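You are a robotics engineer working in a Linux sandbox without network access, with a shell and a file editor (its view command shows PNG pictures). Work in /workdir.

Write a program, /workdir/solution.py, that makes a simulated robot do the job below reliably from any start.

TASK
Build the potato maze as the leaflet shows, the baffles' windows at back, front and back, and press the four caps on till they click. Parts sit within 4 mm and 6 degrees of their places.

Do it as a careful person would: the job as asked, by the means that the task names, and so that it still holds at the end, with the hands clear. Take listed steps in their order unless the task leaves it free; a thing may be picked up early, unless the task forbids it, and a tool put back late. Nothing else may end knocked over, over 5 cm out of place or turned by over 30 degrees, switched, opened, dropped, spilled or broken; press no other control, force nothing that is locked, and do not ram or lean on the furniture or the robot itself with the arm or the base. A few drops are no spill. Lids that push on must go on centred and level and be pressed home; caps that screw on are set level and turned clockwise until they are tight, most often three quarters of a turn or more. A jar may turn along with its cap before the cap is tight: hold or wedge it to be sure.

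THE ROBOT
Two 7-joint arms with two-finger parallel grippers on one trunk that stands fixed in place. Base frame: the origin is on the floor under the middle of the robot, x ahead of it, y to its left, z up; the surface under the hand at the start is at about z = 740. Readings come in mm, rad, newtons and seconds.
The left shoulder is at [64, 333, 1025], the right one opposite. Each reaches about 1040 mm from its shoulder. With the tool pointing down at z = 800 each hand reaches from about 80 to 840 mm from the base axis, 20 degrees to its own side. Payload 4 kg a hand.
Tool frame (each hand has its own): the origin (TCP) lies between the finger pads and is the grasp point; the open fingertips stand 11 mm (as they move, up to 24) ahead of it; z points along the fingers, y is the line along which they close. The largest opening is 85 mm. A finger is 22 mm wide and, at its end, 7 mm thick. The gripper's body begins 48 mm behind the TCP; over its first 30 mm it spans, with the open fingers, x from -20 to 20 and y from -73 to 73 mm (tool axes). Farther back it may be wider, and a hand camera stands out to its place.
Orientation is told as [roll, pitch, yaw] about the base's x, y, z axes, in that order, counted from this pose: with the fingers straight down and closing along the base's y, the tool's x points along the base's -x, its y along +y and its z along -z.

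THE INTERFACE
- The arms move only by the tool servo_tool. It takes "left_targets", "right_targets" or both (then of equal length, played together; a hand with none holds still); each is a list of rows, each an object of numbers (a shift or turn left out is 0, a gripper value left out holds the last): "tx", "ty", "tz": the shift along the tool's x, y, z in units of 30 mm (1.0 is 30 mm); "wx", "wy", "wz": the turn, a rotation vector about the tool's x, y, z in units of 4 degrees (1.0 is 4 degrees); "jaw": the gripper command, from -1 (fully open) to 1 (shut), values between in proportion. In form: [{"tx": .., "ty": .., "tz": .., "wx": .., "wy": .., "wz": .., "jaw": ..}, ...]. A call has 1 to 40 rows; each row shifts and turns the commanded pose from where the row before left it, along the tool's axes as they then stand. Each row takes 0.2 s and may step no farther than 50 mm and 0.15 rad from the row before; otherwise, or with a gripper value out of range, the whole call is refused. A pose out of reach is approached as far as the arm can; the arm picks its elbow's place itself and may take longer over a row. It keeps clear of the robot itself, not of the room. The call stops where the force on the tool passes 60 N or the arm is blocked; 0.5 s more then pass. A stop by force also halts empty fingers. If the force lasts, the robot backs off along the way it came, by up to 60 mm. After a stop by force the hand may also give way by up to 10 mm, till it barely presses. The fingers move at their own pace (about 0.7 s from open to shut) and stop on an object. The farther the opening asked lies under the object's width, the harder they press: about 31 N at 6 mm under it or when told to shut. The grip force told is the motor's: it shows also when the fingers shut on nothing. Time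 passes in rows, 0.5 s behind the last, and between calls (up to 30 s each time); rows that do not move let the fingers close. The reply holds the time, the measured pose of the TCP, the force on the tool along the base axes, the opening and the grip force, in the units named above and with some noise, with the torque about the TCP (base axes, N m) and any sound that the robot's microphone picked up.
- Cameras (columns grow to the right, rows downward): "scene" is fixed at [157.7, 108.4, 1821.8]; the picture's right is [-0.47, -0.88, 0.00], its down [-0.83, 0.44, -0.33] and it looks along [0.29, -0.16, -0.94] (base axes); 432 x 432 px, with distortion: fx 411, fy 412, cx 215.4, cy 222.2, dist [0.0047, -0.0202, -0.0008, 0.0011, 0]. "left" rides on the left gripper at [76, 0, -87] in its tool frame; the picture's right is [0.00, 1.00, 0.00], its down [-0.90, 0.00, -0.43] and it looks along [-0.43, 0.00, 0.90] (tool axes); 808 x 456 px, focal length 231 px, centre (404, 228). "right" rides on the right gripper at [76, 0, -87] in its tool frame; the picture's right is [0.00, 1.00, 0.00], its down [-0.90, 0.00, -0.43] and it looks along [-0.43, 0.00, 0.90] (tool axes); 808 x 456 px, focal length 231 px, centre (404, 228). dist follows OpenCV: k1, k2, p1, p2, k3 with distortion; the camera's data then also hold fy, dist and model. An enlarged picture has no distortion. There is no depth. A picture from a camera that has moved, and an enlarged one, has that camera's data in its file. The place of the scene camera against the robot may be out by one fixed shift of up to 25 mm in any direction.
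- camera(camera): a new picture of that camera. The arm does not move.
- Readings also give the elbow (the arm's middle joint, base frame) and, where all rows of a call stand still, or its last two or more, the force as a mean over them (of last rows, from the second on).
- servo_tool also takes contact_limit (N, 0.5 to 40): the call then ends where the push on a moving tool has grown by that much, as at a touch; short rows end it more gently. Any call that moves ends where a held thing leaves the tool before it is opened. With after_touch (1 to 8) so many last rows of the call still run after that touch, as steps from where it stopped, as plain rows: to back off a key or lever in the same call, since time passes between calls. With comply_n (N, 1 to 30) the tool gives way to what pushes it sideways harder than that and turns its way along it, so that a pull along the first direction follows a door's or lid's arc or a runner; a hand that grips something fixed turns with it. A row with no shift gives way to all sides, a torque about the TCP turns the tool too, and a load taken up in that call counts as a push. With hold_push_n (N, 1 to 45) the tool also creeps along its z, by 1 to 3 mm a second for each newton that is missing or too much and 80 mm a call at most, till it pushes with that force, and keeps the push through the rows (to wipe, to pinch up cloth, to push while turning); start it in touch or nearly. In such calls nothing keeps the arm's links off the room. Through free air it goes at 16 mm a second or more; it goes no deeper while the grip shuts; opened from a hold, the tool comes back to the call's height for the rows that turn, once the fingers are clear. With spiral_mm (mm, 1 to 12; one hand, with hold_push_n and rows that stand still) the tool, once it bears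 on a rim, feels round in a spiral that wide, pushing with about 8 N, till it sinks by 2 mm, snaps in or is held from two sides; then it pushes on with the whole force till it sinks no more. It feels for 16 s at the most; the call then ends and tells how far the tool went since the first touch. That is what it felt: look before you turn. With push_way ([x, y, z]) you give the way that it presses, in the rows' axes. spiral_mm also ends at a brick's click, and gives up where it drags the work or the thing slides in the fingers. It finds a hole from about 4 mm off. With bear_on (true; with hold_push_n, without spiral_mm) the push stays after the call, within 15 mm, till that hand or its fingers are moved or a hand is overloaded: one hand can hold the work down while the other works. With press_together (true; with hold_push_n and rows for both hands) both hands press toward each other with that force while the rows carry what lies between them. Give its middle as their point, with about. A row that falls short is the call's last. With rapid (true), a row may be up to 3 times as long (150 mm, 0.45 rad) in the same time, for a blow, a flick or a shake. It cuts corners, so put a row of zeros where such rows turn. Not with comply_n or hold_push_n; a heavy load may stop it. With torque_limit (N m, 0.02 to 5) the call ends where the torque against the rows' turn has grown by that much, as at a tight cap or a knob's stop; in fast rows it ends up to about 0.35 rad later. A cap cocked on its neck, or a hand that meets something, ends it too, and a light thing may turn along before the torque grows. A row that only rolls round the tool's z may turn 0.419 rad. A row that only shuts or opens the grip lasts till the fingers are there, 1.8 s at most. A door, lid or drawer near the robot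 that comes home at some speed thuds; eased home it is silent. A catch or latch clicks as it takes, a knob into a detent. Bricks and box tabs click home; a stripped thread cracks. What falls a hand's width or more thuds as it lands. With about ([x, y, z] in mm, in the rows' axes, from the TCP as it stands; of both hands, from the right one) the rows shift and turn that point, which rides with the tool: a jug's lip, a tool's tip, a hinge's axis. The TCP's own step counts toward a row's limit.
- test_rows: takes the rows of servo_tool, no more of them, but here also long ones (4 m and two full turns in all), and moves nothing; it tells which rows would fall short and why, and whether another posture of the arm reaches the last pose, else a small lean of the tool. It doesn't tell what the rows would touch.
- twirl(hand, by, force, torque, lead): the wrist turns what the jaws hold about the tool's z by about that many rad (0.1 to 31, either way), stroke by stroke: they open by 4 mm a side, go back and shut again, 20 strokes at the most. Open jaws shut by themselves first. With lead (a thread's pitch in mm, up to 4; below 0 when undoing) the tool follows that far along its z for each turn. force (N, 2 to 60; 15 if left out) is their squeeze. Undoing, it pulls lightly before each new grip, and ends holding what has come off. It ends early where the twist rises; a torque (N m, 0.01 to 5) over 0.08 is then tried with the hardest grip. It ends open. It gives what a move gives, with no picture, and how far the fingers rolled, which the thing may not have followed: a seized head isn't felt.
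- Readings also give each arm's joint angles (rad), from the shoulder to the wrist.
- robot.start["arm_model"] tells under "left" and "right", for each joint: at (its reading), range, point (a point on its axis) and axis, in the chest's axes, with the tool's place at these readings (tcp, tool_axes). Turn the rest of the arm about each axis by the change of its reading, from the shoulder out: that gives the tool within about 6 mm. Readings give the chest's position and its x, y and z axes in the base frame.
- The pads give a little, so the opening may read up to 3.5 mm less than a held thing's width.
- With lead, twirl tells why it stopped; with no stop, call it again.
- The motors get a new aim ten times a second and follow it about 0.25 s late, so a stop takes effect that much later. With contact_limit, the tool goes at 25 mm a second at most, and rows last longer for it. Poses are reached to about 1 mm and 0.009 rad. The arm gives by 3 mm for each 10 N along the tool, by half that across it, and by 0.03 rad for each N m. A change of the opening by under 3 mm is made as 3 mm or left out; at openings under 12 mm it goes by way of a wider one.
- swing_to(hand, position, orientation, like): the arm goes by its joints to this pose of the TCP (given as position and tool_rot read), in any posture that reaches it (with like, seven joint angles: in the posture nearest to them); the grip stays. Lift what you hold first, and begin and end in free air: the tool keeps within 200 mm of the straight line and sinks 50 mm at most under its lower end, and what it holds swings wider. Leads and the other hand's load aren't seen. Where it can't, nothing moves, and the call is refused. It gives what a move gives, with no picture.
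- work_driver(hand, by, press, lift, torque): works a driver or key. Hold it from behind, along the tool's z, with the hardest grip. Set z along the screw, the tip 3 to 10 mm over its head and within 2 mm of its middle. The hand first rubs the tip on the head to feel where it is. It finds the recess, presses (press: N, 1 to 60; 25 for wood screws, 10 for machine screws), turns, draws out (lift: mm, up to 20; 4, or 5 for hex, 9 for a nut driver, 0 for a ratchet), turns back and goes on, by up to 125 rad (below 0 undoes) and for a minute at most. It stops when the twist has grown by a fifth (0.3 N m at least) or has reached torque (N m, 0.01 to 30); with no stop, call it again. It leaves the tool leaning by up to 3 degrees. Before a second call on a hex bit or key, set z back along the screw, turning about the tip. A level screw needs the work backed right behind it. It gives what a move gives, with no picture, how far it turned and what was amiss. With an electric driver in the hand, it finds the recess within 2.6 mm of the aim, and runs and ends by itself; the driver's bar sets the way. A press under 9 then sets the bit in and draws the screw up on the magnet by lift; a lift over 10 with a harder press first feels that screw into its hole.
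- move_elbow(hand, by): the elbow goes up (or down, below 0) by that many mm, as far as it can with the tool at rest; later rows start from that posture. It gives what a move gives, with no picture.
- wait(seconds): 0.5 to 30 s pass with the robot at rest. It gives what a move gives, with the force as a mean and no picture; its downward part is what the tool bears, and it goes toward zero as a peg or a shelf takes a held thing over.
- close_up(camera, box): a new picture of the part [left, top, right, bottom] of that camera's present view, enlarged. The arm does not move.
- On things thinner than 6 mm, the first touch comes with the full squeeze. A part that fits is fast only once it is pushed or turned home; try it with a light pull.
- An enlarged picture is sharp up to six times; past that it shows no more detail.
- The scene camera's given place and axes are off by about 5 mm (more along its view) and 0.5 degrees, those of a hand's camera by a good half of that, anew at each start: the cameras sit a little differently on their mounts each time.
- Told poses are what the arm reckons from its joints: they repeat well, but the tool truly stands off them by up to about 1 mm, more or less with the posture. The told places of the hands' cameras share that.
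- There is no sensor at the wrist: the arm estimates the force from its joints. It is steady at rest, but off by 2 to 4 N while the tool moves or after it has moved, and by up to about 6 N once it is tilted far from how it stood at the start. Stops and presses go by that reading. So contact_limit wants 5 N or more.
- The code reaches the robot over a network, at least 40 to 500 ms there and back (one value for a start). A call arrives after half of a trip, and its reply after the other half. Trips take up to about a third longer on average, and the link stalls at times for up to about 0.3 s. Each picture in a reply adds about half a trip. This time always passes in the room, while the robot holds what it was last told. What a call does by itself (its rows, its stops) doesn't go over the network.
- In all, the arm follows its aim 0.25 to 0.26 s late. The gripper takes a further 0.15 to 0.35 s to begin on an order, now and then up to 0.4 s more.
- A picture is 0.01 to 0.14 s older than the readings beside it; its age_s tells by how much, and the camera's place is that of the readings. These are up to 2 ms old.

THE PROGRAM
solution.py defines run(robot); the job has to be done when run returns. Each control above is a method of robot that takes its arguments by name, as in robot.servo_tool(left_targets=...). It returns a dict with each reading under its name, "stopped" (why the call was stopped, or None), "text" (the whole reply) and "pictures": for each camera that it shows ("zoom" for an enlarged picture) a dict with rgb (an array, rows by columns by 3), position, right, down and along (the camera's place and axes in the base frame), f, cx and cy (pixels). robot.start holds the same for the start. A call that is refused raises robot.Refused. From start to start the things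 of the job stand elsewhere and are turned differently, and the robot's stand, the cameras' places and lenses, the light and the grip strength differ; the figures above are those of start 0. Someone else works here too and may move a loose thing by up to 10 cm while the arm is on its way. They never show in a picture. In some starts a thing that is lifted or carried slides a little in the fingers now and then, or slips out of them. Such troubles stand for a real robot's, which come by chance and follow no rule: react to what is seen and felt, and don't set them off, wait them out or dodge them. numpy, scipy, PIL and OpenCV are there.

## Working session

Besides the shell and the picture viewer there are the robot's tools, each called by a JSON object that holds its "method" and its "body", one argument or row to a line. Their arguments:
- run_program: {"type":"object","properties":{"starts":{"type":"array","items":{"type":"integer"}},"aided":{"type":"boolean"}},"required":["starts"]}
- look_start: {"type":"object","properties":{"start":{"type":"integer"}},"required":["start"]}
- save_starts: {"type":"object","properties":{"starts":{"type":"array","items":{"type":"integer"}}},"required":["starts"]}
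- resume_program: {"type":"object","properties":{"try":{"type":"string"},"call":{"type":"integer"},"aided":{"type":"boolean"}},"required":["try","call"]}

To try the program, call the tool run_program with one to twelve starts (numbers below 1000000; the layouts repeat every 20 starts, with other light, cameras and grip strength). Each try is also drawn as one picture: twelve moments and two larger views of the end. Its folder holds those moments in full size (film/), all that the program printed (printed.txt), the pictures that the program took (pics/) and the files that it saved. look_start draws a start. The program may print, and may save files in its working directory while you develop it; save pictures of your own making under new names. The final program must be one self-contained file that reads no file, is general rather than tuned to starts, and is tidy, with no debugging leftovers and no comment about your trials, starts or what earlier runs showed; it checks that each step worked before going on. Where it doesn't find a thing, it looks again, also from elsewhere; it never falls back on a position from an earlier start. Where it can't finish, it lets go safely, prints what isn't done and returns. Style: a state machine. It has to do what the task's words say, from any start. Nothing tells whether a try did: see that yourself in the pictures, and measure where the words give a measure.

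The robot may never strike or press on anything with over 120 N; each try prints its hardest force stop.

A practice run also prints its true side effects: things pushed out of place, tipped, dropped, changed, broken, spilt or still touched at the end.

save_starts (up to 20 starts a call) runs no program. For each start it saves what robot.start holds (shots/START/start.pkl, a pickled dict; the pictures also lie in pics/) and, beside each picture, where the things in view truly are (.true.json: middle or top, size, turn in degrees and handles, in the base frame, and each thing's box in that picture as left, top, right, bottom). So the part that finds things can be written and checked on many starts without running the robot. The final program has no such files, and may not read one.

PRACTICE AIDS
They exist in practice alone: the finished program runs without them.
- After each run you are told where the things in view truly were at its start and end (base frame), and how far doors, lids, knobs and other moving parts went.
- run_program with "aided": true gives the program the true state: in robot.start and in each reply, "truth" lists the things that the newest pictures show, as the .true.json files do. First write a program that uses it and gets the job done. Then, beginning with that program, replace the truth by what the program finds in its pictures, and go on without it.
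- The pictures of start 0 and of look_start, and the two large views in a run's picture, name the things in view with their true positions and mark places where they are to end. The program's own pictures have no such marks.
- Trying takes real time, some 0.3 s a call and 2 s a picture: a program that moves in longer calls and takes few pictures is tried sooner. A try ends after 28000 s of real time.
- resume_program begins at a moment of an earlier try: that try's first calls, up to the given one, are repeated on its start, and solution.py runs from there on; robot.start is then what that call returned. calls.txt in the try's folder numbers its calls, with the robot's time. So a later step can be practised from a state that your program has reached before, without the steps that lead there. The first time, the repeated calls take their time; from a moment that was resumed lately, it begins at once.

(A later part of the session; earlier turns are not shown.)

```bash
cd /workdir; f(){ awk -v a="#$2 " -v b="#$3 " 'index($0,a){f=1} f{print} index($0,b){if(f)exit}' runs/020_start$1/log.txt | sed -E 's/ q\[.*\] ey-?[0-9]+//; s/\), \(.*//' | cut -c1-170; echo; }; f 67 49 63; f 78 50 58;  f 76 329 334
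```

```text
  #49 t105 r 3r {'contact_limit': 9} p[ 362.8 -225.4  782.2] F[-0.2 -0.8  1.7] w56.1  
  #50 t107 r 1r  p[ 362.8 -225.4  782.4] F[-0.1 -0.6  1.9] w36.7  
    fit potato [51] s1.5 -> 0.99 d[-0.39 -0.07  0.01][-0.  0. -0.] TRUTH d[ 0.8 -0.7 -0.5] dyaw 0.0 tilt 0 
  #52 t109 r 12r  p[ 363.5 -224.9  886.4] F[-0.5  2.9  1.9] w0.0 stopped in row 10 (right hand): the held thing left the tool 
!! SETBACK the right hand did not get where it should: stopped in row 10 (right hand): the held thing left the tool; the commanded pose is now the measured one
== recover potato #52 t109 real173
  #53 t111 r 6r  p[ 363.6 -224.6  917.8] F[-1.9  0.2 -0.4] w0.0  
  #54 t116 r 20r  p[ 341.3 -116.   999.9] F[-0.2  0.3  0.6] w0.0  
    fit potato [55] s1.5 -> 0.09 d[ 0.02  0.1  -0.  ][0. 0. 0.] TRUTH d[ 34.1 -16.4   8.5] dyaw 0.0 tilt 81 
    search potato [55] r130 [(0.59, 339.0, -211.0, 0
    fit potato [55] s5.0 -> 0.80 d[-0.19 -0.03 -0.  ][0. 0. 0.] TRUTH d[ 9.9 -2.5  8.5] dyaw 0.0 tilt 81 
== approach potato #55 t116 real178
    plan right lean 0 twist 36 spare 426
  #56 t121 r 18r  p[ 345.4 -208.7  917.3] F[-0.3  0.7  2.4] w56.4  
    fit potato [57] s1.5 -> 0.61 d[ 0.54 -0.89  0.01][0. 0. 0.] TRUTH d[10.4 -3.4  8.5] dyaw 0.0 tilt 81 
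    search potato [57] r130 [(0.64, 337.0, -210.0, 0
    fit potato [57] s5.0 -> 0.65 d[-2.07 -1.96  0.01][0. 0. 0.] TRUTH d[ 5.8 -2.5  8.5] dyaw 0.0 tilt 81 
== take potato #57 t121 real182
    plan right lean 0 twist 37 spare 426
  #58 t122 r 1r  p[ 339.4 -212.8  917.6] F[ 1.6 -0.9  0. ] w56.4  
  #59 t126 r 5r {'contact_limit': 9} p[ 339.3 -212.8  831.6] F[-2.   2.4  2.2] w56.4  
    fit potato [60] s1.5 -> 0.60 d[-0.39 -0.8   0.01][0. 0. 0.] TRUTH d[10.1 -4.2  8.5] dyaw 0.0 tilt 81 
    fit potato [57, 60] s1.5 -> 0.59 d[ 0.12 -0.35  0.  ][0. 0. 0.] TRUTH d[10.2 -4.6  8.5] dyaw 0.0 tilt 81 
  #61 t129 r 3r {'contact_limit': 9} p[ 338.9 -213.8  782.7] F[-0.7  1.2  1.7] w56.4  
  #62 t130 r 1r  p[ 339.2 -213.9  783. ] F[-0.3  0.   5.5] w45.2  
!! SETBACK the fingers have not closed on the potato
== recover potato #62 t130 real191
  #63 t132 r 1r  p[ 339.3 -214.1  782.2] F[ 0.  -1.1  1.1] w56.8  

  #50 t131 l 3r {'contact_limit': 9} p[ 294.1 -221.5  781.8] F[0.6 0.8 2.7] w56.3  
  #51 t133 l 1r  p[ 294.1 -221.5  782. ] F[0.5 0.7 2.8] w37.8  
    fit potato [52] s1.5 -> 0.99 d[-0.32  0.06 -0.  ][0.   0.01 0.  ] TRUTH d[-0.8  0.7 -0.6] dyaw 0.0 tilt 0 
  #53 t136 l 12r  p[ 294.4 -221.3  815.4] F[ 0.2 -0.5  1.3] w24.0 stopped in row 7 (left hand): the held thing left the tool;  
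!! SETBACK the left hand did not get where it should: stopped in row 7 (left hand): the held thing left the tool; the commanded pose is now the measured one
== recover potato #53 t136 real171
  #54 t139 l 11r  p[ 294.  -221.2  940. ] F[ 0.1 -0.1 -0.3] w4.8  
== align potato #54 t139 real174
  #55 t144 l 17r  p[385.2 121.6 939.6] F[-0.8 -1.1  0.5] w4.8  
!! SETBACK the potato is not in the fingers
== recover potato #56 t144 real180
  #57 t148 l 14r  p[331.6 562.5 965.4] F[-0.9 -2.   1. ] w4.8  
  #58 t152 r 15r  p[ 289.3  -60.8 1001.4] F[-1.5  0.6 -0.1] w68.8  

  #329 t667 r 1r  p[ 619.9 -298.7  775.2] F[-0.3 -0.8  0.7] w22.9  
    fit lid [330] s1.5 -> 0.96 d[-0.44 -0.22 -0.13][-0.08  0.04 -0.09] TRUTH d[ 0.2 -1.   0.6] dyaw 0.3 tilt 0 
  #331 t670 r 12r  p[ 619.6 -298.7  872.3] F[-0.5 -0.8 -0.8] w0.0 stopped in row 9 (right hand): the held thing left the tool; 
!! SETBACK the right hand did not get where it should: stopped in row 9 (right hand): the held thing left the tool; the commanded pose is now the measured one
== recover lid #331 t670 real856
  #332 t672 r 6r  p[ 619.6 -298.6  918.1] F[-0.9 -0.5 -2. ] w0.0  
  #333 t676 r 13r  p[ 553.5 -230.6  999.8] F[ 0.7 -1.4 -1.4] w0.0  
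    fit lid [334] s1.5 -> 0.95 d[-1.57  0.54  0.04][ 0.    0.   -0.08] TRUTH d[ 1.3 -1.3  0.5] dyaw 0.2 tilt 0 
== approach lid #334 t676 real861
```

```bash
cd /workdir && f(){ awk -v a="#$2 " -v b="#$3 " 'index($0,a){f=1} f{print} index($0,b){if(f)exit}' runs/020_start$1/log.txt | sed -E 's/ q\[.*\] ey-?[0-9]+//; s/\), \(.*//' | cut -c1-170; echo; }; f 61 253 266; f 74 120 129; tail -3 runs/020_start67/calls.txt; grep -n "^5[23]\b" runs/020_start78/calls.txt | cut -c1-300
```

```text
== take window wall #253 t442 real587
    plan left lean 0 twist 88 spare 317
  #254 t443 l 2r  p[461.4 388.4 917.5] F[-1.2  1.5 -0.2] w22.0  
  #255 t446 l 2r {'contact_limit': 9} p[461.3 388.2 869.8] F[-0.4  0.4  0.5] w22.0  
    fit window wall [256] s0.7 -> 0.96 d[-0.24 -0.02 -0.2 ][ 0.02  0.01 -0.24] TRUTH d[ 0.4  0.7 -0. ] dyaw 0.3 tilt 3 
    fit window wall [253, 256] s0.7 -> 0.97 d[ 0.27 -0.04 -0.1 ][-0.04  0.02  0.03] TRUTH d[ 0.4  0.4 -0.1] dyaw 0.3 tilt 3 
  #257 t449 l 2r {'contact_limit': 9} p[461.1 388.6 824.8] F[-1.3  0.4  0.5] w22.0  
  #258 t450 l 1r  p[461.1 388.5 826.2] F[-0.2  0.8  0.4] w3.6  
    fit window wall [259] s0.7 -> 0.92 d[-0.36 -0.46  0.02][ 0.13 -0.04 -0.02] TRUTH d[ 0.7 -0.6 -0.1] dyaw 0.3 tilt 0 
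  #260 t453 l 12r  p[460.8 388.6 982.3] F[-1.   0.7 -1.9] w4.0  
== align window wall #260 t453 real602
  #261 t458 l 15r  p[596.4 -43.5 983.1] F[-1.2  1.  -1.8] w4.0  
    fit base [262] s1.5 -> 0.89 d[-0.05  0.77  0.04][ 0.    0.   -0.05] TRUTH d[0.7 0.2 0. ] dyaw -0.0 tilt 0 
    fit post 2 [262] s0.3 -> 0.92 d[-0.05 -0.05  0.01][ 0.    0.04 -0.25] TRUTH d[0.5 0.1 0. ] dyaw -0.3 tilt 0 
    fit post 3 [262] s0.3 -> 0.89 d[-0.01  0.01 -0.02][-0.14  0.05 -0.09] TRUTH d[0.7 0.3 0. ] dyaw -0.1 tilt 0 
    fit window wall [263] s0.5 -> 0.56 d[-0.1   0.51  0.1 ][0.17 0.02 0.09] TRUTH d[ 0.4  0.4 30.9] dyaw -0.0 tilt 1 
    fit window wall [263] s0.5 -> 0.68 d[ 0.07  0.53 -5.7 ][ 0.1  -0.02  0.06] TRUTH d[ 0.6  0.4 18.1] dyaw -0.1 tilt 1 
    fit window wall [263] s0.5 -> 0.67 d[-0.09  0.52  1.13][0.1  0.03 0.05] TRUTH d[ 0.4  0.4 18. ] dyaw -0.1 tilt 1 
    fit window wall [263] s0.5 -> 0.80 d[ 0.05  0.5  -3.67][ 0.07 -0.02  0.05] TRUTH d[0.6 0.3 6.2] dyaw -0.1 tilt 1 
== insert window wall #263 t458 real611
  #264 t459 l 1r  p[ 595.9  -43.3 1007.9] F[-0.7  1.2  0.1] w0.0  ['heard: thud']
  #265 t460 l 1r  p[ 598.2  -40.5 1007.9] F[-1.1  0.4 -0.8] w0.0 stopped in row 1 (left hand): the held thing left the tool;  
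!! SETBACK the left hand did not get where it should: stopped in row 1 (left hand): the held thing left the tool; the commanded pose is now the measured one
== recover window wall #265 t460 real613
  #266 t464 l 14r  p[ 527.9  331.1 1000.3] F[ 0.1 -0.2 -1.1] w0.0  

  #120 t247 l 2r {'contact_limit': 9} p[569.4 527.4 837.9] F[ 0.5 -0.8  1.2] w22.0  
  #121 t248 l 1r  p[569.3 527.3 838.4] F[-0.3 -1.6  0.4] w4.0  
    fit baffle 3 [122] s0.7 -> 0.98 d[-0.43  0.3   0.03][ 0.08 -0.08  0.01] TRUTH d[-2.9 -0.  -0.4] dyaw 0.6 tilt 1 
  #123 t252 l 12r  p[568.8 527.6 994.6] F[-0.3 -0.4  0.7] w4.0  
== align baffle 3 #123 t252 real333
  #124 t255 l 11r  p[519.3 192.6 994.4] F[-0.8  0.1  1.7] w4.0  
    fit base [125] s1.5 -> 0.97 d[-0.49 -1.01  0.03][0.   0.   0.15] TRUTH d[-1.8  2.7  0. ] dyaw 0.1 tilt 0 
    fit baffle 3 [126] s0.5 -> 0.95 d[ 0.11 -0.3  -0.68][-0.03 -0.08 -0.03] TRUTH d[-0.7  0.5 -1. ] dyaw -0.1 tilt 0 
    fit baffle 3 [126] s0.5 -> 0.95 d[-0.27 -0.3   4.62][-0.03 -0.15 -0.03] TRUTH d[-0.7  0.2 -2.7] dyaw -0.1 tilt 0 
    fit baffle 3 [126] s0.5 -> 0.90 d[-0.46 -0.26  4.92][-0.05  0.37 -0.05] TRUTH d[-0.7 -0.4 -9.4] dyaw -0.1 tilt 0 
    fit baffle 3 [126] s0.5 -> 0.72 d[ 0.1  -0.35 -3.73][-0.01 -0.06  0.04] TRUTH d[ -0.7   0.5 -25.1] dyaw -0.0 tilt 0 
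== insert baffle 3 #126 t255 real340
  #127 t257 l 1r  p[492.4 216.2 994.5] F[-0.2  0.3  0.3] w4.0  
  #128 t262 l 6r {'contact_limit': 9} p[492.7 216.2 874.6] F[ 1.4 -1.1  0. ] w0.0 stopped in row 6 (left hand): the held thing left the tool;  
!! SETBACK the left hand did not get where it should: stopped in row 6 (left hand): the held thing left the tool; the commanded pose is now the measured one
== recover baffle 3 #128 t262 real348
  #129 t264 l 6r  p[492.  216.3 918.4] F[-1.   0.3 -0.3] w0.0  

117 243.3 s servo_tool
118 246.1 s servo_tool
119 249.1 s servo_tool
52:52 133.5 s close_up
53:53 135.9 s servo_tool
```

```bash
cd /workdir && wc -l src/*.py && cat src/a_head.py src/b_geom.py src/c_shapes.py
```

```text
   31 src/a_head.py
   75 src/b_geom.py
  192 src/c_shapes.py
  192 src/d_vision.py
  192 src/e_hand.py
  179 src/f_bench.py
  429 src/g_build.py
 1290 total
"""Builds the potato maze with two arms, guided by the hand cameras."""
import cv2
import numpy as np
from scipy.optimize import least_squares
from scipy.spatial.transform import Rotation

# The robot (mm, rad).
SHOULDERS = {"left": np.array([62.0, 332.0, 1025.0]), "right": np.array([62.0, -332.0, 1025.0])}
UPPER_ARM, FOREARM, WRIST_TO_TCP = 421.0, 314.0, 309.5
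POINTING_DOWN = np.diag([1.0, -1.0, -1.0])
CAMERA_PLACE = np.array([76.0, 0.0, -87.0])
CAMERA_AXES = np.array([[0.0, 1.0, 0.0], [-0.9035, 0.0, -0.4287], [-0.4287, 0.0, 0.9035]]).T
CAMERA_SIZE, CAMERA_FOCAL = np.array([808.0, 456.0]), 231.0
WIDEST_TWIST = np.radians(150)
UP = np.array([0.0, 0.0, 1.0])
TABLE = 740.0
FREE_AIR = TABLE + 162.0  # well above all of the kit

# The kit (mm). The maze's frame lies in the middle of the base's top: the pot is at -x, the back at +y.
BASE_HEIGHT = 24.0
CORNERS = [(-105.0, 50.0), (105.0, 50.0), (105.0, -50.0), (-105.0, -50.0)]
SLOTS, RECESS_X = (-18.0, 23.0, 64.0), -60.6
SOCKET_DEPTH, SLOT_DEPTH, RECESS_DEPTH = 17.0, 14.0, 6.0
POST_HEIGHT, PIN_HEIGHT, WALL_HEIGHT, BAFFLE_HEIGHT, POT_HEIGHT, SOIL_HEIGHT = 108.0, 16.0, 89.0, 102.0, 37.0, 26.0
LID_THICKNESS, CAP_HEIGHT, TRAY_FLOOR = 4.0, 17.0, 4.0
RACK_HEIGHT, RACK_SLOT_DEPTH, RACK_PITCH = 22.0, 15.0, 40.0
STAND_HEIGHT, STAND_HOLE_DEPTH, STAND_PITCH = 25.0, 16.0, 54.0

# Colours, as the logarithms of red / green and of green / blue.
WOOD, CREAM, BROWN, CLAY = (0.27, 0.19), (0.14, 0.13), (0.33, 0.33), (0.55, 0.13)
RED, GREEN, YELLOW, GREY = (0.98, 0.0), (-0.4, 0.29), (0.28, 0.7), (0.08, -0.05)


# ---------------------------------------------------------------- geometry

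def spin(vector):
    return Rotation.from_rotvec(vector).as_matrix()


def rotation_vector(matrix):
    return Rotation.from_matrix(matrix).as_rotvec()


def turn(angle):
    return spin([0.0, 0.0, angle])


def wrap(angle, period=2 * np.pi):
    return (angle + period / 2) % period - period / 2


def heading(vector):
    return float(np.arctan2(vector[1], vector[0]))


def flat_distance(a, b):
    return float(np.hypot(a[0] - b[0], a[1] - b[1]))


class Frame:
    """A rigid pose: a place and three axes, which may be given as a yaw."""

    def __init__(self, place, axes=0.0):
        self.place = np.array(place, float)
        self.axes = turn(axes) if np.isscalar(axes) else np.array(axes, float)

    @property
    def yaw(self):
        return heading(self.axes[:, 0])

    @property
    def lean(self):
        return float(np.arccos(min(1.0, abs(self.axes[2, 2]))))

    def __matmul__(self, other):
        return Frame(self.at(other.place), self.axes @ other.axes)

    def inverse(self):
        return Frame(-self.axes.T @ self.place, self.axes.T)

    def at(self, points):
        return np.asarray(points, float) @ self.axes.T + self.place

    def local(self, points):
        return (np.asarray(points, float) - self.place) @ self.axes

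    def shifted(self, shift):
        return Frame(self.place + shift, self.axes)

    def raised(self, height):
        return self.shifted(height * UP)

    def moved(self, x=0.0, y=0.0, z=0.0, yaw=0.0):
        return self @ Frame([x, y, z], yaw)

    def nudged(self, change):
        """Shifted along and turned about its own axes by the six numbers."""
        return self @ Frame(change[:3], spin(change[3:]))

    def upright(self):
        return Frame(self.place, self.yaw)


def tool_pose(place, yaw, lean=0.0):
    """Fingers down, the camera on the side of the yaw. A lean swings the fingertips to that side."""
    return Frame(place, turn(yaw) @ spin([0.0, -lean, 0.0]) @ POINTING_DOWN)


# ---------------------------------------------------------------- shapes
# An outline is an array of rows, each a point on an edge and the edge's direction there.
# A box is its lowest and its highest corner.

def polyline(corners, step=2.0):
    rows = []
    for start, end in zip(np.array(corners[:-1], float), np.array(corners[1:], float)):
        length = np.linalg.norm(end - start)
        count = max(1, int(length / step))
        shares = (np.arange(count)[:, None] + 0.5) / count
        rows.append(np.hstack([start + shares * (end - start), np.tile((end - start) / length, (count, 1))]))
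    return np.vstack(rows)


def rectangle(x, y, length, width, z=0.0, step=2.0):
    signs = ((-1, -1), (1, -1), (1, 1), (-1, 1), (-1, -1))
    return polyline([(x + a * length / 2, y + b * width / 2, z) for a, b in signs], step)


def circle(x, y, radius, z=0.0, count=36):
    angle = np.arange(count) * 2 * np.pi / count
    cos, sin, zero = np.cos(angle), np.sin(angle), np.zeros(count)
    return np.stack([x + radius * cos, y + radius * sin, zero + z, -sin, cos, zero], 1)


def box(length, width, low, high, x=0.0, y=0.0):
    return np.array([[x - length / 2, y - width / 2, low], [x + length / 2, y + width / 2, high]])


def lathe(*profile):
    """Points on a convex body of revolution, from its radii at some heights."""
    return np.vstack([circle(0, 0, radius, z, 72)[:, :3] for radius, z in profile])


def silhouette(body, eye, count=48):
    view = body.mean(0) - eye
    axes = Rotation.align_vectors([view], [UP])[0].as_matrix()
    seen = (body - eye) @ axes
    flat = seen[:, :2] / seen[:, 2:]
    hull = cv2.convexHull((1000 * flat).astype(np.float32), returnPoints=False)[:, 0]
    hull = np.r_[hull, hull[0]]
    covered = np.r_[0, np.cumsum(np.linalg.norm(np.diff(flat[hull], axis=0), axis=1))]
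    wanted = (np.arange(count) + 0.5) / count * covered[-1]
    side = np.searchsorted(covered, wanted) - 1
    way = np.diff(body[hull], axis=0)[side]
    points = body[hull[side]] + way * ((wanted - covered[side]) / np.diff(covered)[side])[:, None]
    return np.hstack([points, way / np.linalg.norm(way, axis=1, keepdims=True)])


class Shape:
    """How a kind of thing looks: its sharp edges, its round bodies, the boxes that it fills,
    spots that have its colour, how many turns about its axis leave it the same (0: any),
    and how far the real thing strays from this."""

    def __init__(self, boxes, edges=(), bodies=(), colour=WOOD, spots=(), symmetry=2, roughness=0.15):
        self.boxes, self.bodies, self.roughness = np.array(boxes), bodies, roughness
        self.edges = np.vstack([np.zeros((0, 6)), *edges])
        self.colour, self.spots, self.symmetry = np.array(colour), np.array(spots, float).reshape(-1, 3), symmetry
        self.low, self.high = self.boxes[:, 0].min(0), self.boxes[:, 1].max(0)
        self.corners = np.stack(np.meshgrid(*zip(self.low, self.high)), -1).reshape(-1, 3)


def panel_shape(length, height, colour):
    edges = [rectangle(0, 0, length, 4, z, 3.0) for z in (0, height)]
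    for x in (-length / 2, length / 2):
        edges += [polyline([(x, y, 0), (x, y, height)], 3.0) for y in (-2, 2)]
        edges += [polyline([(x, -1.2, z), (x, 1.2, z)], 0.4) for z in (0, height)]
    spots = [(x, 0, height) for x in np.linspace(-length / 2 + 5, length / 2 - 5, 12)]
    return Shape([box(length, 4, 0, height)], edges, colour=colour, spots=spots)


def post_shape():
    half, lip, core, top = 9.8, 2.4, 5.0, POST_HEIGHT
    boxes = [box(2 * half, 2 * half, 0, SOCKET_DEPTH), box(2 * core, 2 * core, 0, top), box(7, 7, top, top + PIN_HEIGHT)]
    boxes += [box(half - lip, half - lip, 0, top, a * (half + lip) / 2, b * (half + lip) / 2)
              for a in (-1, 1) for b in (-1, 1)]
    rim = [(-half, -half), (-lip, -half), (-lip, -core), (lip, -core), (lip, -half), (half, -half)]
    side = np.vstack([polyline([(x, y, top) for x, y in rim], 1.2),
                      polyline([(-half, -half, top), (-half, -half, 0)], 4.0),
                      polyline([(-half, -half, 0), (half, -half, 0)], 1.2),
                      polyline([(-lip, -half, top), (-lip, -half, SOCKET_DEPTH), (lip, -half, SOCKET_DEPTH),
                                (lip, -half, top)], 4.0)])
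    edges = [(side.reshape(-1, 3) @ turn(k * np.pi / 2)).reshape(-1, 6) for k in range(4)]
    spots = [(x, y, top) for x in (-6, 6) for y in (-6, 6)]
    pin = lathe((3.5, top), (3.5, top + 11), (1.65, top + PIN_HEIGHT))
    return Shape(boxes, edges + [circle(0, 0, 1.65, top + PIN_HEIGHT, 48)], [pin], spots=spots, symmetry=4)


def grid(length, width, z):
    return [(x * length, y * width, z) for x in np.linspace(-0.5, 0.5, 6) for y in np.linspace(-0.5, 0.5, 4)]


BAFFLE = panel_shape(90, BAFFLE_HEIGHT, GREY)
WINDOW_WALL, SHORT_WALL = panel_shape(88, WALL_HEIGHT, YELLOW), panel_shape(88, WALL_HEIGHT, GREEN)
LONG_WALL, PANE = panel_shape(198, WALL_HEIGHT, GREEN), panel_shape(198, WALL_HEIGHT, CREAM)
RACK_ORDER = (WINDOW_WALL, BAFFLE, BAFFLE, BAFFLE, SHORT_WALL, PANE, LONG_WALL)
POST = post_shape()
BASE = Shape([box(244, 134, -BASE_HEIGHT, 0)],
             [rectangle(0, 0, 241.8, 131.9, step=5.0), circle(RECESS_X, 0, 23.3)]
             + [rectangle(x, y, 20, 20) for x, y in CORNERS] + [rectangle(x, 0, 4.4, 90.6, step=3.0) for x in SLOTS],
             spots=grid(200, 70, 0), symmetry=1)
RACK = Shape([box(224, 278, -RACK_HEIGHT, 0)],
             [rectangle(0, 0, 224, 279, step=4.0)]
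             + [rectangle(0, (k - 3) * RACK_PITCH, 2 * shape.high[0] + 2, 5, step=4.0)
                for k, shape in enumerate(RACK_ORDER)],
             colour=CREAM, spots=grid(200, 250, 0), symmetry=1)
STAND = Shape([box(221, 40, -STAND_HEIGHT, 0)],
              [rectangle(0, 0, 221, 40)] + [rectangle((k - 1.5) * STAND_PITCH, 0, 20.8, 20.8) for k in range(4)],
              spots=[(x, y, 0) for x in np.linspace(-105, 105, 9) for y in (-15, 15)], symmetry=1)
POT = Shape([box(54, 54, 0, POT_HEIGHT)], [circle(0, 0, 27, POT_HEIGHT), circle(0, 0, 23.8, POT_HEIGHT)],
            [lathe((20.7, 0), (27, POT_HEIGHT))], CLAY, circle(0, 0, 25.5, POT_HEIGHT, 24)[:, :3], 0)
POTATO = Shape([box(37, 37, 0, 35), box(24, 24, 35, 42), box(10, 10, 42, 55)], (),
               [lathe((13.5, 0), (17.2, 6), (19.2, 14), (19.3, 24), (17.1, 35.5), (7, 41.5))],
               BROWN, circle(0, 0, 12, 30, 12)[:, :3], 0, roughness=1.0)
LID = Shape([box(240, 130, 0, LID_THICKNESS), box(23, 23, LID_THICKNESS, 27)],
            [rectangle(0, 0, 240, 130, z, 4.0) for z in (0, LID_THICKNESS)]
            + [circle(x, y, 4.75, LID_THICKNESS, 20) for x, y in CORNERS],
            colour=GREEN, spots=grid(190, 110, LID_THICKNESS))
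CAP = Shape([box(20, 20, 0, CAP_HEIGHT)], (), [lathe((9.3, 0), (10, 1.2), (10, 14.8), (9.3, 16.4), (7.8, CAP_HEIGHT))],
            RED, circle(0, 0, 5, CAP_HEIGHT - 3, 8)[:, :3], 0)


def finger_reach(opening):
    """How far the fingertips stand ahead of the TCP."""
    return float(np.interp(opening, [20, 37, 54, 70, 85], [24, 22.6, 20, 16.5, 11]))


def gripper_shape(opening):
    tip, boxes = finger_reach(opening), [box(30, 76, -78, -48), box(76, 90, -200, -78)]
    for side in (-1, 1):
        for length, width, out, near, far in ((22, 7.5, 0, 0, 38), (16, 9, 7, 8, 45), (28, 24, 6, 40, 60),
                                              (36, 44 - opening / 6, 0, 60, 100)):
            boxes.append(box(length, width, tip - far, tip - near, y=side * (opening / 2 + out + width / 2)))
    return Shape(boxes)


def gripper_skin(opening):
    """Points on the lower faces of the gripper and of its camera."""
    boxes = [*gripper_shape(opening).boxes, box(66, 50, -125, -70, x=72)]
    return np.vstack([np.stack(np.meshgrid(*(np.linspace(low[k], high[k], 2 + int((high[k] - low[k]) / 10))
                                             for k in (0, 1)), high[2]), -1).reshape(-1, 3) for low, high in boxes])


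class Thing:
    """Something of the kit, where it was last seen. It moves along with its holder: another thing or a hand."""

    def __init__(self, name, shape, offset=None, holder=None):
        self.name, self.shape, self.offset, self.holder = name, shape, offset, holder

    @property
    def pose(self):
        return self.holder.pose @ self.offset if self.holder else self.offset

    @pose.setter
    def pose(self, pose):
        self.offset = self.holder.pose.inverse() @ pose if self.holder else pose

    @property
    def corners(self):
        return self.pose.at(self.shape.corners)

    def pass_to(self, holder):
        pose, self.holder = self.pose, holder
        self.pose = pose

    def distance(self, points):
        local = self.pose.local(points)[..., None, :]
        outside = np.maximum(self.shape.boxes[:, 0] - local, local - self.shape.boxes[:, 1])
        return np.linalg.norm(np.maximum(outside, 0), axis=-1).min(-1)

    def hides(self, points, eye):
        start = self.pose.local(points)[:, None]
        ray = self.pose.local(eye) - start + 1e-9
        first, second = (self.shape.boxes[:, 0] + 0.05 - start) / ray, (self.shape.boxes[:, 1] - 0.05 - start) / ray
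        enter, leave = np.minimum(first, second).max(2), np.maximum(first, second).min(2)
        return (np.maximum(enter, 0) < np.minimum(leave, 1)).any(1)

    def outline(self, eye, others, members=()):
        """The edges of the thing, and of these members, that show from the eye, in the thing's own frame."""
        found = []
        for thing in (self, *members):
            pose, edges = thing.pose, thing.shape.edges
            edges = edges[~thing.hides(pose.at(edges[:, :3]), eye)]
            edges = np.vstack([edges] + [silhouette(body, pose.local(eye)) for body in thing.shape.bodies])
            for other in others:
                if other is not thing:
                    edges = edges[~other.hides(pose.at(edges[:, :3]), eye)]
            frame = self.pose.inverse() @ pose
            found.append(np.hstack([frame.at(edges[:, :3]), edges[:, 3:] @ frame.axes.T]))
        return np.vstack(found)
```

```bash
cd /workdir && cat src/d_vision.py src/e_hand.py
```

```text
# ---------------------------------------------------------------- pictures

class Picture:
    """A hand camera's picture, with the fingers that stand in it."""

    def __init__(self, data, hand):
        self.hand = hand
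        self.focal, self.centre = data["f"], np.array([data["cx"], data["cy"]])
        axes = np.array([data["right"], data["down"], data["along"]]).T
        self.told = Frame(data["position"], Rotation.from_matrix(axes).as_matrix())
        self.light = cv2.GaussianBlur(np.asarray(data["rgb"], np.float32), (0, 0), 0.9) + 12.0
        self.gripper = Thing("gripper", gripper_shape(hand.width), hand.pose)

    @property
    def camera(self):
        return self.told.nudged(self.hand.mount)

    def project(self, points):
        seen = self.camera.local(points)
        return self.centre + self.focal * seen[..., :2] / np.maximum(seen[..., 2:], 1.0)

    def shows(self, pixels, margin=3.0):
        return np.all((pixels > margin) & (pixels < np.array(self.light.shape[1::-1]) - margin), axis=-1)

    def sample(self, pixels):
        spots = (pixels - 0.5).astype(np.float32)
        return cv2.remap(self.light, spots[..., 0], spots[..., 1], cv2.INTER_LINEAR, borderMode=cv2.BORDER_REPLICATE)

    def visible(self, points, others):
        seen = self.shows(self.project(points))
        for other in [self.gripper, *others]:
            seen &= ~other.hides(points, self.camera.place)
        return seen

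    def colours(self, points):
        return np.log(self.sample(self.project(points)[None])[0])

    def edge_peaks(self, pixels, normals, spans, count=5):
        """The strongest edges within each point's span (px): their offsets and their clearness (0 to 1)."""
        span = np.ceil(spans.max())
        steps = np.arange(-span - 1, span + 1.01, 0.5)
        rays = pixels[:, None] + steps[None, :, None] * normals[:, None]
        along = normals[:, None, ::-1] * [1, -1]
        profile = np.mean([self.sample(rays + k * along) for k in range(-2, 3)], 0)
        slope = np.linalg.norm(profile[:, 2:] - profile[:, :-2], axis=2)
        contrast = np.linalg.norm(np.log(profile[:, 3:-1] / profile[:, 1:-3]), axis=2) / np.sqrt(3)
        before, middle, after = slope[:, :-2], slope[:, 1:-1], slope[:, 2:]
        strength = contrast * ((middle >= before) & (middle > after) & (abs(steps[2:-2]) <= spans[:, None]))
        offsets = steps[2:-2] + 0.25 * (before - after) / np.minimum(before - 2 * middle + after, -1e-6)
        best = np.argsort(-strength, 1)[:, :count]
        offsets, strength = np.take_along_axis(offsets, best, 1), np.take_along_axis(strength, best, 1)
        floor = np.maximum(0.025, 0.15 * strength[:, :1])
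        return np.clip(offsets, -span, span), strength ** 3 / (strength ** 3 + floor ** 3)

    def plan_view(self, centre, z, half, step):
        """On a level square around the centre: the edges' directions (doubled angles, as complex numbers),
        the same counted from the direction that upright edges take there, and the colours."""
        line = np.arange(-2 * half, 2 * half + 1) * step / 2
        points = np.stack(np.meshgrid(centre[0] + line, centre[1] + line, [z], indexing="ij"), -1)[:, :, 0]
        pixels = self.project(points)
        view = cv2.GaussianBlur(np.log(self.sample(pixels)), (0, 0), 0.7)
        slope = np.gradient(view, axis=0) + 1j * np.gradient(view, axis=1)
        field = (slope ** 2).mean(2) / ((abs(slope) ** 2).mean(2) + 0.03 ** 2) * self.shows(pixels)
        field = (cv2.GaussianBlur(field.real, (0, 0), 1.3) + 1j * cv2.GaussianBlur(field.imag, (0, 0), 1.3))[::2, ::2]
        outward = (points[::2, ::2] - self.camera.place) @ [1, -1j, 0]
        upright = field * outward ** 2 / (abs(outward) ** 2 + 30 ** 2)
        return field.astype(np.complex64), upright.real, np.where(self.shows(pixels)[..., None], view, 0)[::2, ::2]


def colour_match(colours, colour):
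    return np.exp(-((-np.diff(colours) - colour) ** 2).sum(-1) / (2 * 0.17 ** 2))


def best_change(offsets, clearness, slopes, blur, reach, start):
    """The change, in standard deviations, that lays the most outline points on edges. Many starts
    climb while the edges are sharpened from the reach down to their own blur; the best one remains.
    Points count for more where few others tell the same, as at the ends of a long thing."""
    changes = start[None]
    if reach.max() > 1.5:
        changes = np.vstack([changes, np.random.default_rng(0).normal(size=(255, len(start)))])
    leverage = (slopes * np.linalg.solve(slopes.T @ slopes + np.eye(len(start)), slopes.T).T).sum(1)
    trust = min(0.1, 15.0 / len(slopes)) * np.clip(leverage / leverage.mean(), 0.5, 8.0)
    for width in [*np.geomspace(reach / 4, 0.2, 6), 0, 0]:
        sigma = np.hypot(blur, width)
        misses = offsets - ((changes - start) @ slopes.T)[..., None]
        likeness = clearness * np.exp(-0.5 * (misses / sigma[:, None]) ** 2)
        score = likeness.max(2) @ trust - 0.1 * (changes ** 2).sum(1)
        keep = np.argsort(-score)[:max(1, len(changes) // 2)]
        changes, likeness, misses = changes[keep], likeness[keep] * (trust / sigma ** 2)[:, None], misses[keep]
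        curvature = (likeness.sum(2)[:, None] * slopes.T) @ slopes + np.eye(len(start))
        pull = (likeness * misses).sum(2) @ slopes - changes
        changes = changes + np.linalg.solve(curvature, pull[..., None])[..., 0]
    return changes[0]


def fit(thing, pictures, spread, others=(), pivot=None):
    """Moves the thing until its outline lies on the pictures' edges, and returns the share that does.
    The spread tells how far it may shift along and turn about the pivot's axes; six more numbers
    let the camera's mount change too."""
    pivot, hand = pivot or thing.pose, pictures[0].hand
    held, mount = pivot.inverse() @ thing.pose, hand.mount
    scale = np.diag(np.r_[spread, np.zeros(12 - len(spread))])[np.flatnonzero(spread)]
    change = np.zeros(len(scale))
    members = [other for other in others if other.holder is thing and other.shape in (POST, LID)]

    def apply(values):
        thing.pose, hand.mount = pivot.nudged((values @ scale)[:6]) @ held, mount + (values @ scale)[6:]

    def measure(picture, leeway):
        edges = thing.outline(picture.camera.place, [picture.gripper, *others], members)
        edges = edges[picture.shows(picture.project(thing.pose.at(edges[:, :3])))]
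        if not len(edges):
            return None
        points = thing.pose.at(edges[:, :3])
        pixels, size = picture.project(points), picture.camera.local(points)[:, 2:] / picture.focal
        normals = (picture.project(thing.pose.at(edges[:, :3] + 0.1 * edges[:, 3:])) - pixels)[:, ::-1] * [-1, 1]
        normals /= np.linalg.norm(normals, axis=1, keepdims=True) + 1e-9
        slopes = []
        for step in 0.01 * np.eye(len(change)):
            apply(change + step)
            slopes.append(((picture.project(thing.pose.at(edges[:, :3])) - pixels) * normals).sum(1) / 0.01)
        apply(change)
        slopes = np.transpose(slopes) * size
        reach = 0.7 + 2 * thing.shape.roughness + leeway * np.linalg.norm(slopes, axis=1)
        offsets, clearness = picture.edge_peaks(pixels, normals, np.clip(reach / size[:, 0], 3, 120))
        return offsets * size, clearness, slopes, np.hypot(thing.shape.roughness, 0.5 * size[:, 0]), reach

    for leeway in (2.5, 0.0, 0.0):
        found = [rows for rows in (measure(picture, leeway) for picture in pictures) if rows]
        if sum(len(rows[0]) for rows in found) < 12:
            apply(0 * change)
            return 0.0
        offsets, clearness, slopes, blur, reach = map(np.concatenate, zip(*found))
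        step = best_change(offsets, clearness, slopes, blur, reach, change) - change
        change += step
        apply(change)
    misses = offsets - (slopes @ step)[:, None]
    return float((clearness * (abs(misses) < 0.25 + 1.5 * blur[:, None])).max(1).mean())


def search(things, picture, centre, radius, yaws, count=3):
    """The poses within the radius where the first thing, with the others that it bears, best matches the picture."""
    lead, step = things[0], 3.0 if radius > 100 and len(yaws) > 1 else 2.0
    edges, spots = lead.outline(lead.pose.at(1e5 * UP), things, things[1:]), []
    for thing in things:
        frame = lead.pose.inverse() @ thing.pose
        spots += [(frame.at(spot), thing.shape.colour) for spot in thing.shape.spots]
    edges = edges[(abs(edges[:, 5]) < 0.5) | ((edges[:, 2] > 10) & (np.round(edges[:, 2] / 4) % 6 == 0))]
    edges = edges[::1 + len(edges) // 160]
    cells = int(radius / step)
    margin = int(np.hypot(edges[:, 0], edges[:, 1]).max() / step) + 2
    views, matches, best = {}, {}, []

    def window(image, point):
        x, y = margin + np.round(point[:2] / step).astype(int)
        return image[x:x + 2 * cells + 1, y:y + 2 * cells + 1]

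    def view(point):
        z = 4 * round(point[2] / 4)
        if z not in views:
            views[z] = picture.plan_view(centre, lead.pose.place[2] + z, cells + margin, step)
        return views[z]

    def match(point, colour):
        key = (round(point[2] / 4), *colour)
        if key not in matches:
            matches[key] = colour_match(view(point)[2], colour)
        return matches[key]

    def agreement(row):
        if abs(row[5]) > 0.5:
            return -window(view(row)[1], row)
        return -(window(view(row)[0], row) * complex(row[3], -row[4]) ** 2).real

    for yaw in yaws:
        turned = (edges.reshape(-1, 3) @ turn(yaw).T).reshape(-1, 6)
        score = sum(map(agreement, turned)) / len(edges)
        if spots:
            score *= 0.2 + sum(window(match(spot, colour), turn(yaw) @ spot) for spot, colour in spots) / len(spots)
        for _ in range(count):
            x, y = np.unravel_index(np.argmax(score), score.shape)
            place = [centre[0] + (x - cells) * step, centre[1] + (y - cells) * step, lead.pose.place[2]]
            best.append((float(score[x, y]), Frame(place, yaw)))
            score[max(0, x - 5):x + 6, max(0, y - 5):y + 6] = -1
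    poses = []
    for score, pose in sorted(best, key=lambda item: -item[0]):
        if len(poses) < count and not any(flat_distance(pose.place, other.place) < 12
                                          and abs(wrap(pose.yaw - other.yaw)) < 0.2 for _, other in poses):
            poses.append((score, pose))
    return poses


# ---------------------------------------------------------------- the hands

class Setback(Exception):
    """Something did not work as it should."""


class Link:
    """The robot, with its newest readings and the clicks that it has heard."""

    def __init__(self, robot):
        self.robot, self.readings, self.clicks = robot, dict(robot.start), 0

    def call(self, tool, **arguments):
        try:
            reply = getattr(self.robot, tool)(**arguments)
        except self.robot.Refused as refusal:
            raise Setback(f"the robot refused a call: {refusal}") from refusal
        self.readings.update(reply)
        heard = " ".join(line for line in reply["text"].splitlines() if "heard" in line)
        self.clicks += "snap" in heard or "click" in heard
        return reply


class Hand:
    """One arm with its gripper and its camera."""

    def __init__(self, link, side):
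        self.link, self.side = link, side
        self.shoulder, self.outward = SHOULDERS[side], 1 if side == "left" else -1
        self.mount = np.zeros(6)
        self.forget_aim()

    def reading(self, name):
        return np.array(self.link.readings[f"{self.side}_{name}"], float)

    @property
    def pose(self):
        axes = Rotation.from_euler("xyz", self.reading("tool_rot")).as_matrix()
        return Frame(self.reading("position"), axes @ np.diag([-1.0, 1.0, -1.0]))

    @property
    def width(self):
        return float(self.reading("gripper_width"))

    @property
    def force(self):
        return float(np.linalg.norm(self.reading("contact_force")))

    def arm(self, pose):
        """From the shoulder to the wrist."""
        return pose.at([0.0, 0.0, -WRIST_TO_TCP]) - self.shoulder

    def spare_reach(self, pose):
        return UPPER_ARM + FOREARM - np.linalg.norm(self.arm(pose))

    def spare_bend(self, pose):
        """How far the wrist is from where the upper arm stands upright and the shoulder may spin round."""
        return np.linalg.norm(self.arm(pose) - UPPER_ARM * UP) - FOREARM

    def twist(self, pose):
        """The wrist's turn at a pose: 0 with the camera away from the shoulder. It cannot pass half a turn."""
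        return wrap(pose.yaw - heading(self.arm(pose)))

    def within_reach(self, pose):
        """The pose, drawn towards the shoulder or away from it as far as the arm needs."""
        arm = self.arm(pose)
        distance = np.hypot(arm[0], arm[1])
        nearest = np.sqrt(max(280.0 ** 2, (FOREARM + 65) ** 2 - (UPPER_ARM - arm[2]) ** 2))
        wanted = np.clip(distance, nearest, np.sqrt((UPPER_ARM + FOREARM - 30) ** 2 - arm[2] ** 2))
        return pose.shifted(arm * [1, 1, 0] * (wanted / distance - 1))

    def straighten(self):
        """Brings the elbow back up if it has sagged to one side, and unwinds a shoulder that has spun round."""
        elbow = self.reading("elbow") - self.shoulder
        if abs((elbow @ turn(heading(self.arm(self.pose))))[1]) > 135:
            self.link.call("move_elbow", hand=self.side, by=200)
            self.forget_aim()
        if abs(self.reading("joint angles")[2]) > 1.2:
            self.move([self.within_reach(self.aim.shifted(self.arm(self.aim) * [-0.9, -0.9, 0]))], 200.0)
            like = self.reading("joint angles") * [0, 0, 0, 1, 0, 1, 1] + [-self.outward * heading(self.arm(self.pose)), 0.2, 0, 0, 0, 0, 0]
            self.link.call("swing_to", hand=self.side, position=self.reading("position").tolist(),
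                           orientation=self.reading("tool_rot").tolist(), like=like.tolist())
            self.forget_aim()

    def path(self, stops, speed):
        """Poses 0.2 s apart that lead through the stops, easing in and out of each leg."""
        poses, start = [], self.aim
        joint = -self.outward * self.reading("joint angles")[6]
        yaw = heading(self.arm(start)) + joint + wrap(self.twist(start) - joint)
        for stop, pace in zip(stops, np.broadcast_to(speed, len(stops))):
            end_yaw = heading(self.arm(stop)) + self.twist(stop)
            lean = rotation_vector((turn(end_yaw - yaw) @ start.axes).T @ stop.axes)
            length = max(np.linalg.norm(stop.place - start.place) / (0.2 * pace),
                         np.hypot(end_yaw - yaw, 1.5 * np.linalg.norm(lean)) / 0.13)
            weights = np.ones(max(1, int(np.ceil(length))))
            if length > 2 and pace > 30:
                weights = np.r_[0.4, 0.7, weights[2:], 0.7, 0.4]
            for share in np.cumsum(weights) / weights.sum():
                axes = turn(share * (end_yaw - yaw)) @ start.axes @ spin(share * lean)
                poses.append(Frame(start.place + share * (stop.place - start.place), axes))
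            start, yaw = stop, end_yaw
        return poses

    def forget_aim(self):
        self.aim, self.doubt = self.pose, np.diag([4.0] * 3 + [1e-4] * 3)

    def review_aim(self, shift):
        """Rows add up on the robot's commanded pose, which is not told: a Kalman filter keeps track of it."""
        lever = np.eye(6)
        lever[:3, 3:] = np.cross(shift, np.eye(3))
        doubt = lever @ self.doubt @ lever.T + np.diag([0.005] * 3 + [1e-8] * 3)
        error = np.r_[self.pose.place - self.aim.place, rotation_vector(self.pose.axes @ self.aim.axes.T)]
        spread = doubt + np.diag([0.16] * 3 + [6e-6, 6e-6, 1.2e-5])
        if error @ np.linalg.solve(spread, error) > 50:
            self.forget_aim()
            return
        gain = doubt @ np.linalg.inv(spread)
        change = gain @ error
        self.aim = Frame(self.aim.place + change[:3], spin(change[3:]) @ self.aim.axes)
        self.doubt = doubt - gain @ doubt

    def servo(self, rows, **options):
        return self.link.call("servo_tool", **{f"{self.side}_targets": rows}, **options)["stopped"]

    def move(self, stops, speed, opening=None, **options):
        """Moves through the stops. Returns why the arm stopped early, or None."""
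        poses, origin = self.path(stops, speed), self.aim
        for first in range(0, len(poses), 40):
            rows = []
            for pose in poses[first:first + 40]:
                step = self.aim.inverse() @ pose
                values = np.r_[step.place / 30.0, rotation_vector(step.axes) / np.radians(4)]
                rows.append(dict(zip(("tx", "ty", "tz", "wx", "wy", "wz"), values.tolist())))
                self.aim = pose
            if opening is not None:
                rows[0]["jaw"] = 1 - opening / 42.5
            stopped = self.servo(rows, **options)
            if stopped:
                self.stop_on(poses, "row's line" in stopped)
                return stopped
        if self.force < 8:
            self.review_aim(self.aim.place - origin.place)
        return None

    def stop_on(self, poses, on_line):
        """After a touch the commanded pose lies on its way down, as low as the tool got."""
        if on_line and flat_distance(self.pose.place, poses[-1].place) < 4:
            self.aim = poses[-1].raised(self.pose.place[2] - poses[-1].place[2])
            self.doubt = self.doubt + np.diag([0.1, 0.1, 4.0, 0, 0, 0])
        else:
            self.forget_aim()

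    def miss(self, goal):
        gap = self.pose.inverse() @ goal
        return np.linalg.norm(gap.place) + 150 * np.linalg.norm(rotation_vector(gap.axes))

    def go(self, *stops, speed=200.0, **options):
        """Moves through the stops and makes sure that the hand has got there."""
        stopped = self.move(stops, speed, **options)
        for _ in range(2):
            if not stopped and self.miss(stops[-1]) > 4 and self.force < 8:
                stopped = self.move(stops[-1:], 80.0, **options)
        if stopped or self.miss(stops[-1]) > 10:
            raise Setback(f"the {self.side} hand did not get where it should: {stopped or 'it fell short'}")

    def travel(self, goal, height, opening=None):
        """Goes up to the height, across to above the goal and, minding any touch, down to it."""
        if self.aim.place[2] < height - 1:
            self.go(self.aim.raised(height - self.aim.place[2]))
        self.straighten()
        self.go(goal.raised(max(0.0, height - goal.place[2])), opening=opening)
        if goal.place[2] < height - 1:
            self.go(goal, contact_limit=9)

    def jaws(self, opening):
        self.servo([{"jaw": 1 - opening / 42.5}])

    def look(self, points=None, margin=6.0):
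        """A picture, enlarged as far as it still shows the points."""
        if points is not None:
            seen = (self.pose @ Frame(CAMERA_PLACE, CAMERA_AXES)).nudged(self.mount).local(points)
            pixels = np.clip(CAMERA_SIZE / 2 + CAMERA_FOCAL * seen[:, :2] / np.maximum(seen[:, 2:], 1.0), 0, CAMERA_SIZE)
            low, high = pixels.min(0) - margin, pixels.max(0) + margin
            share = max(1 / 6, ((high - low) / CAMERA_SIZE).max())
            if share < 0.9:
                half = share * CAMERA_SIZE / 2
                middle = np.clip((low + high) / 2, half, CAMERA_SIZE - half)
                frame = np.round(np.r_[middle - half, middle + half]).astype(int).tolist()
                return Picture(self.link.call("close_up", camera=self.side, box=frame)["pictures"]["zoom"], self)
        return Picture(self.link.call("camera", camera=self.side)["pictures"][self.side], self)
```

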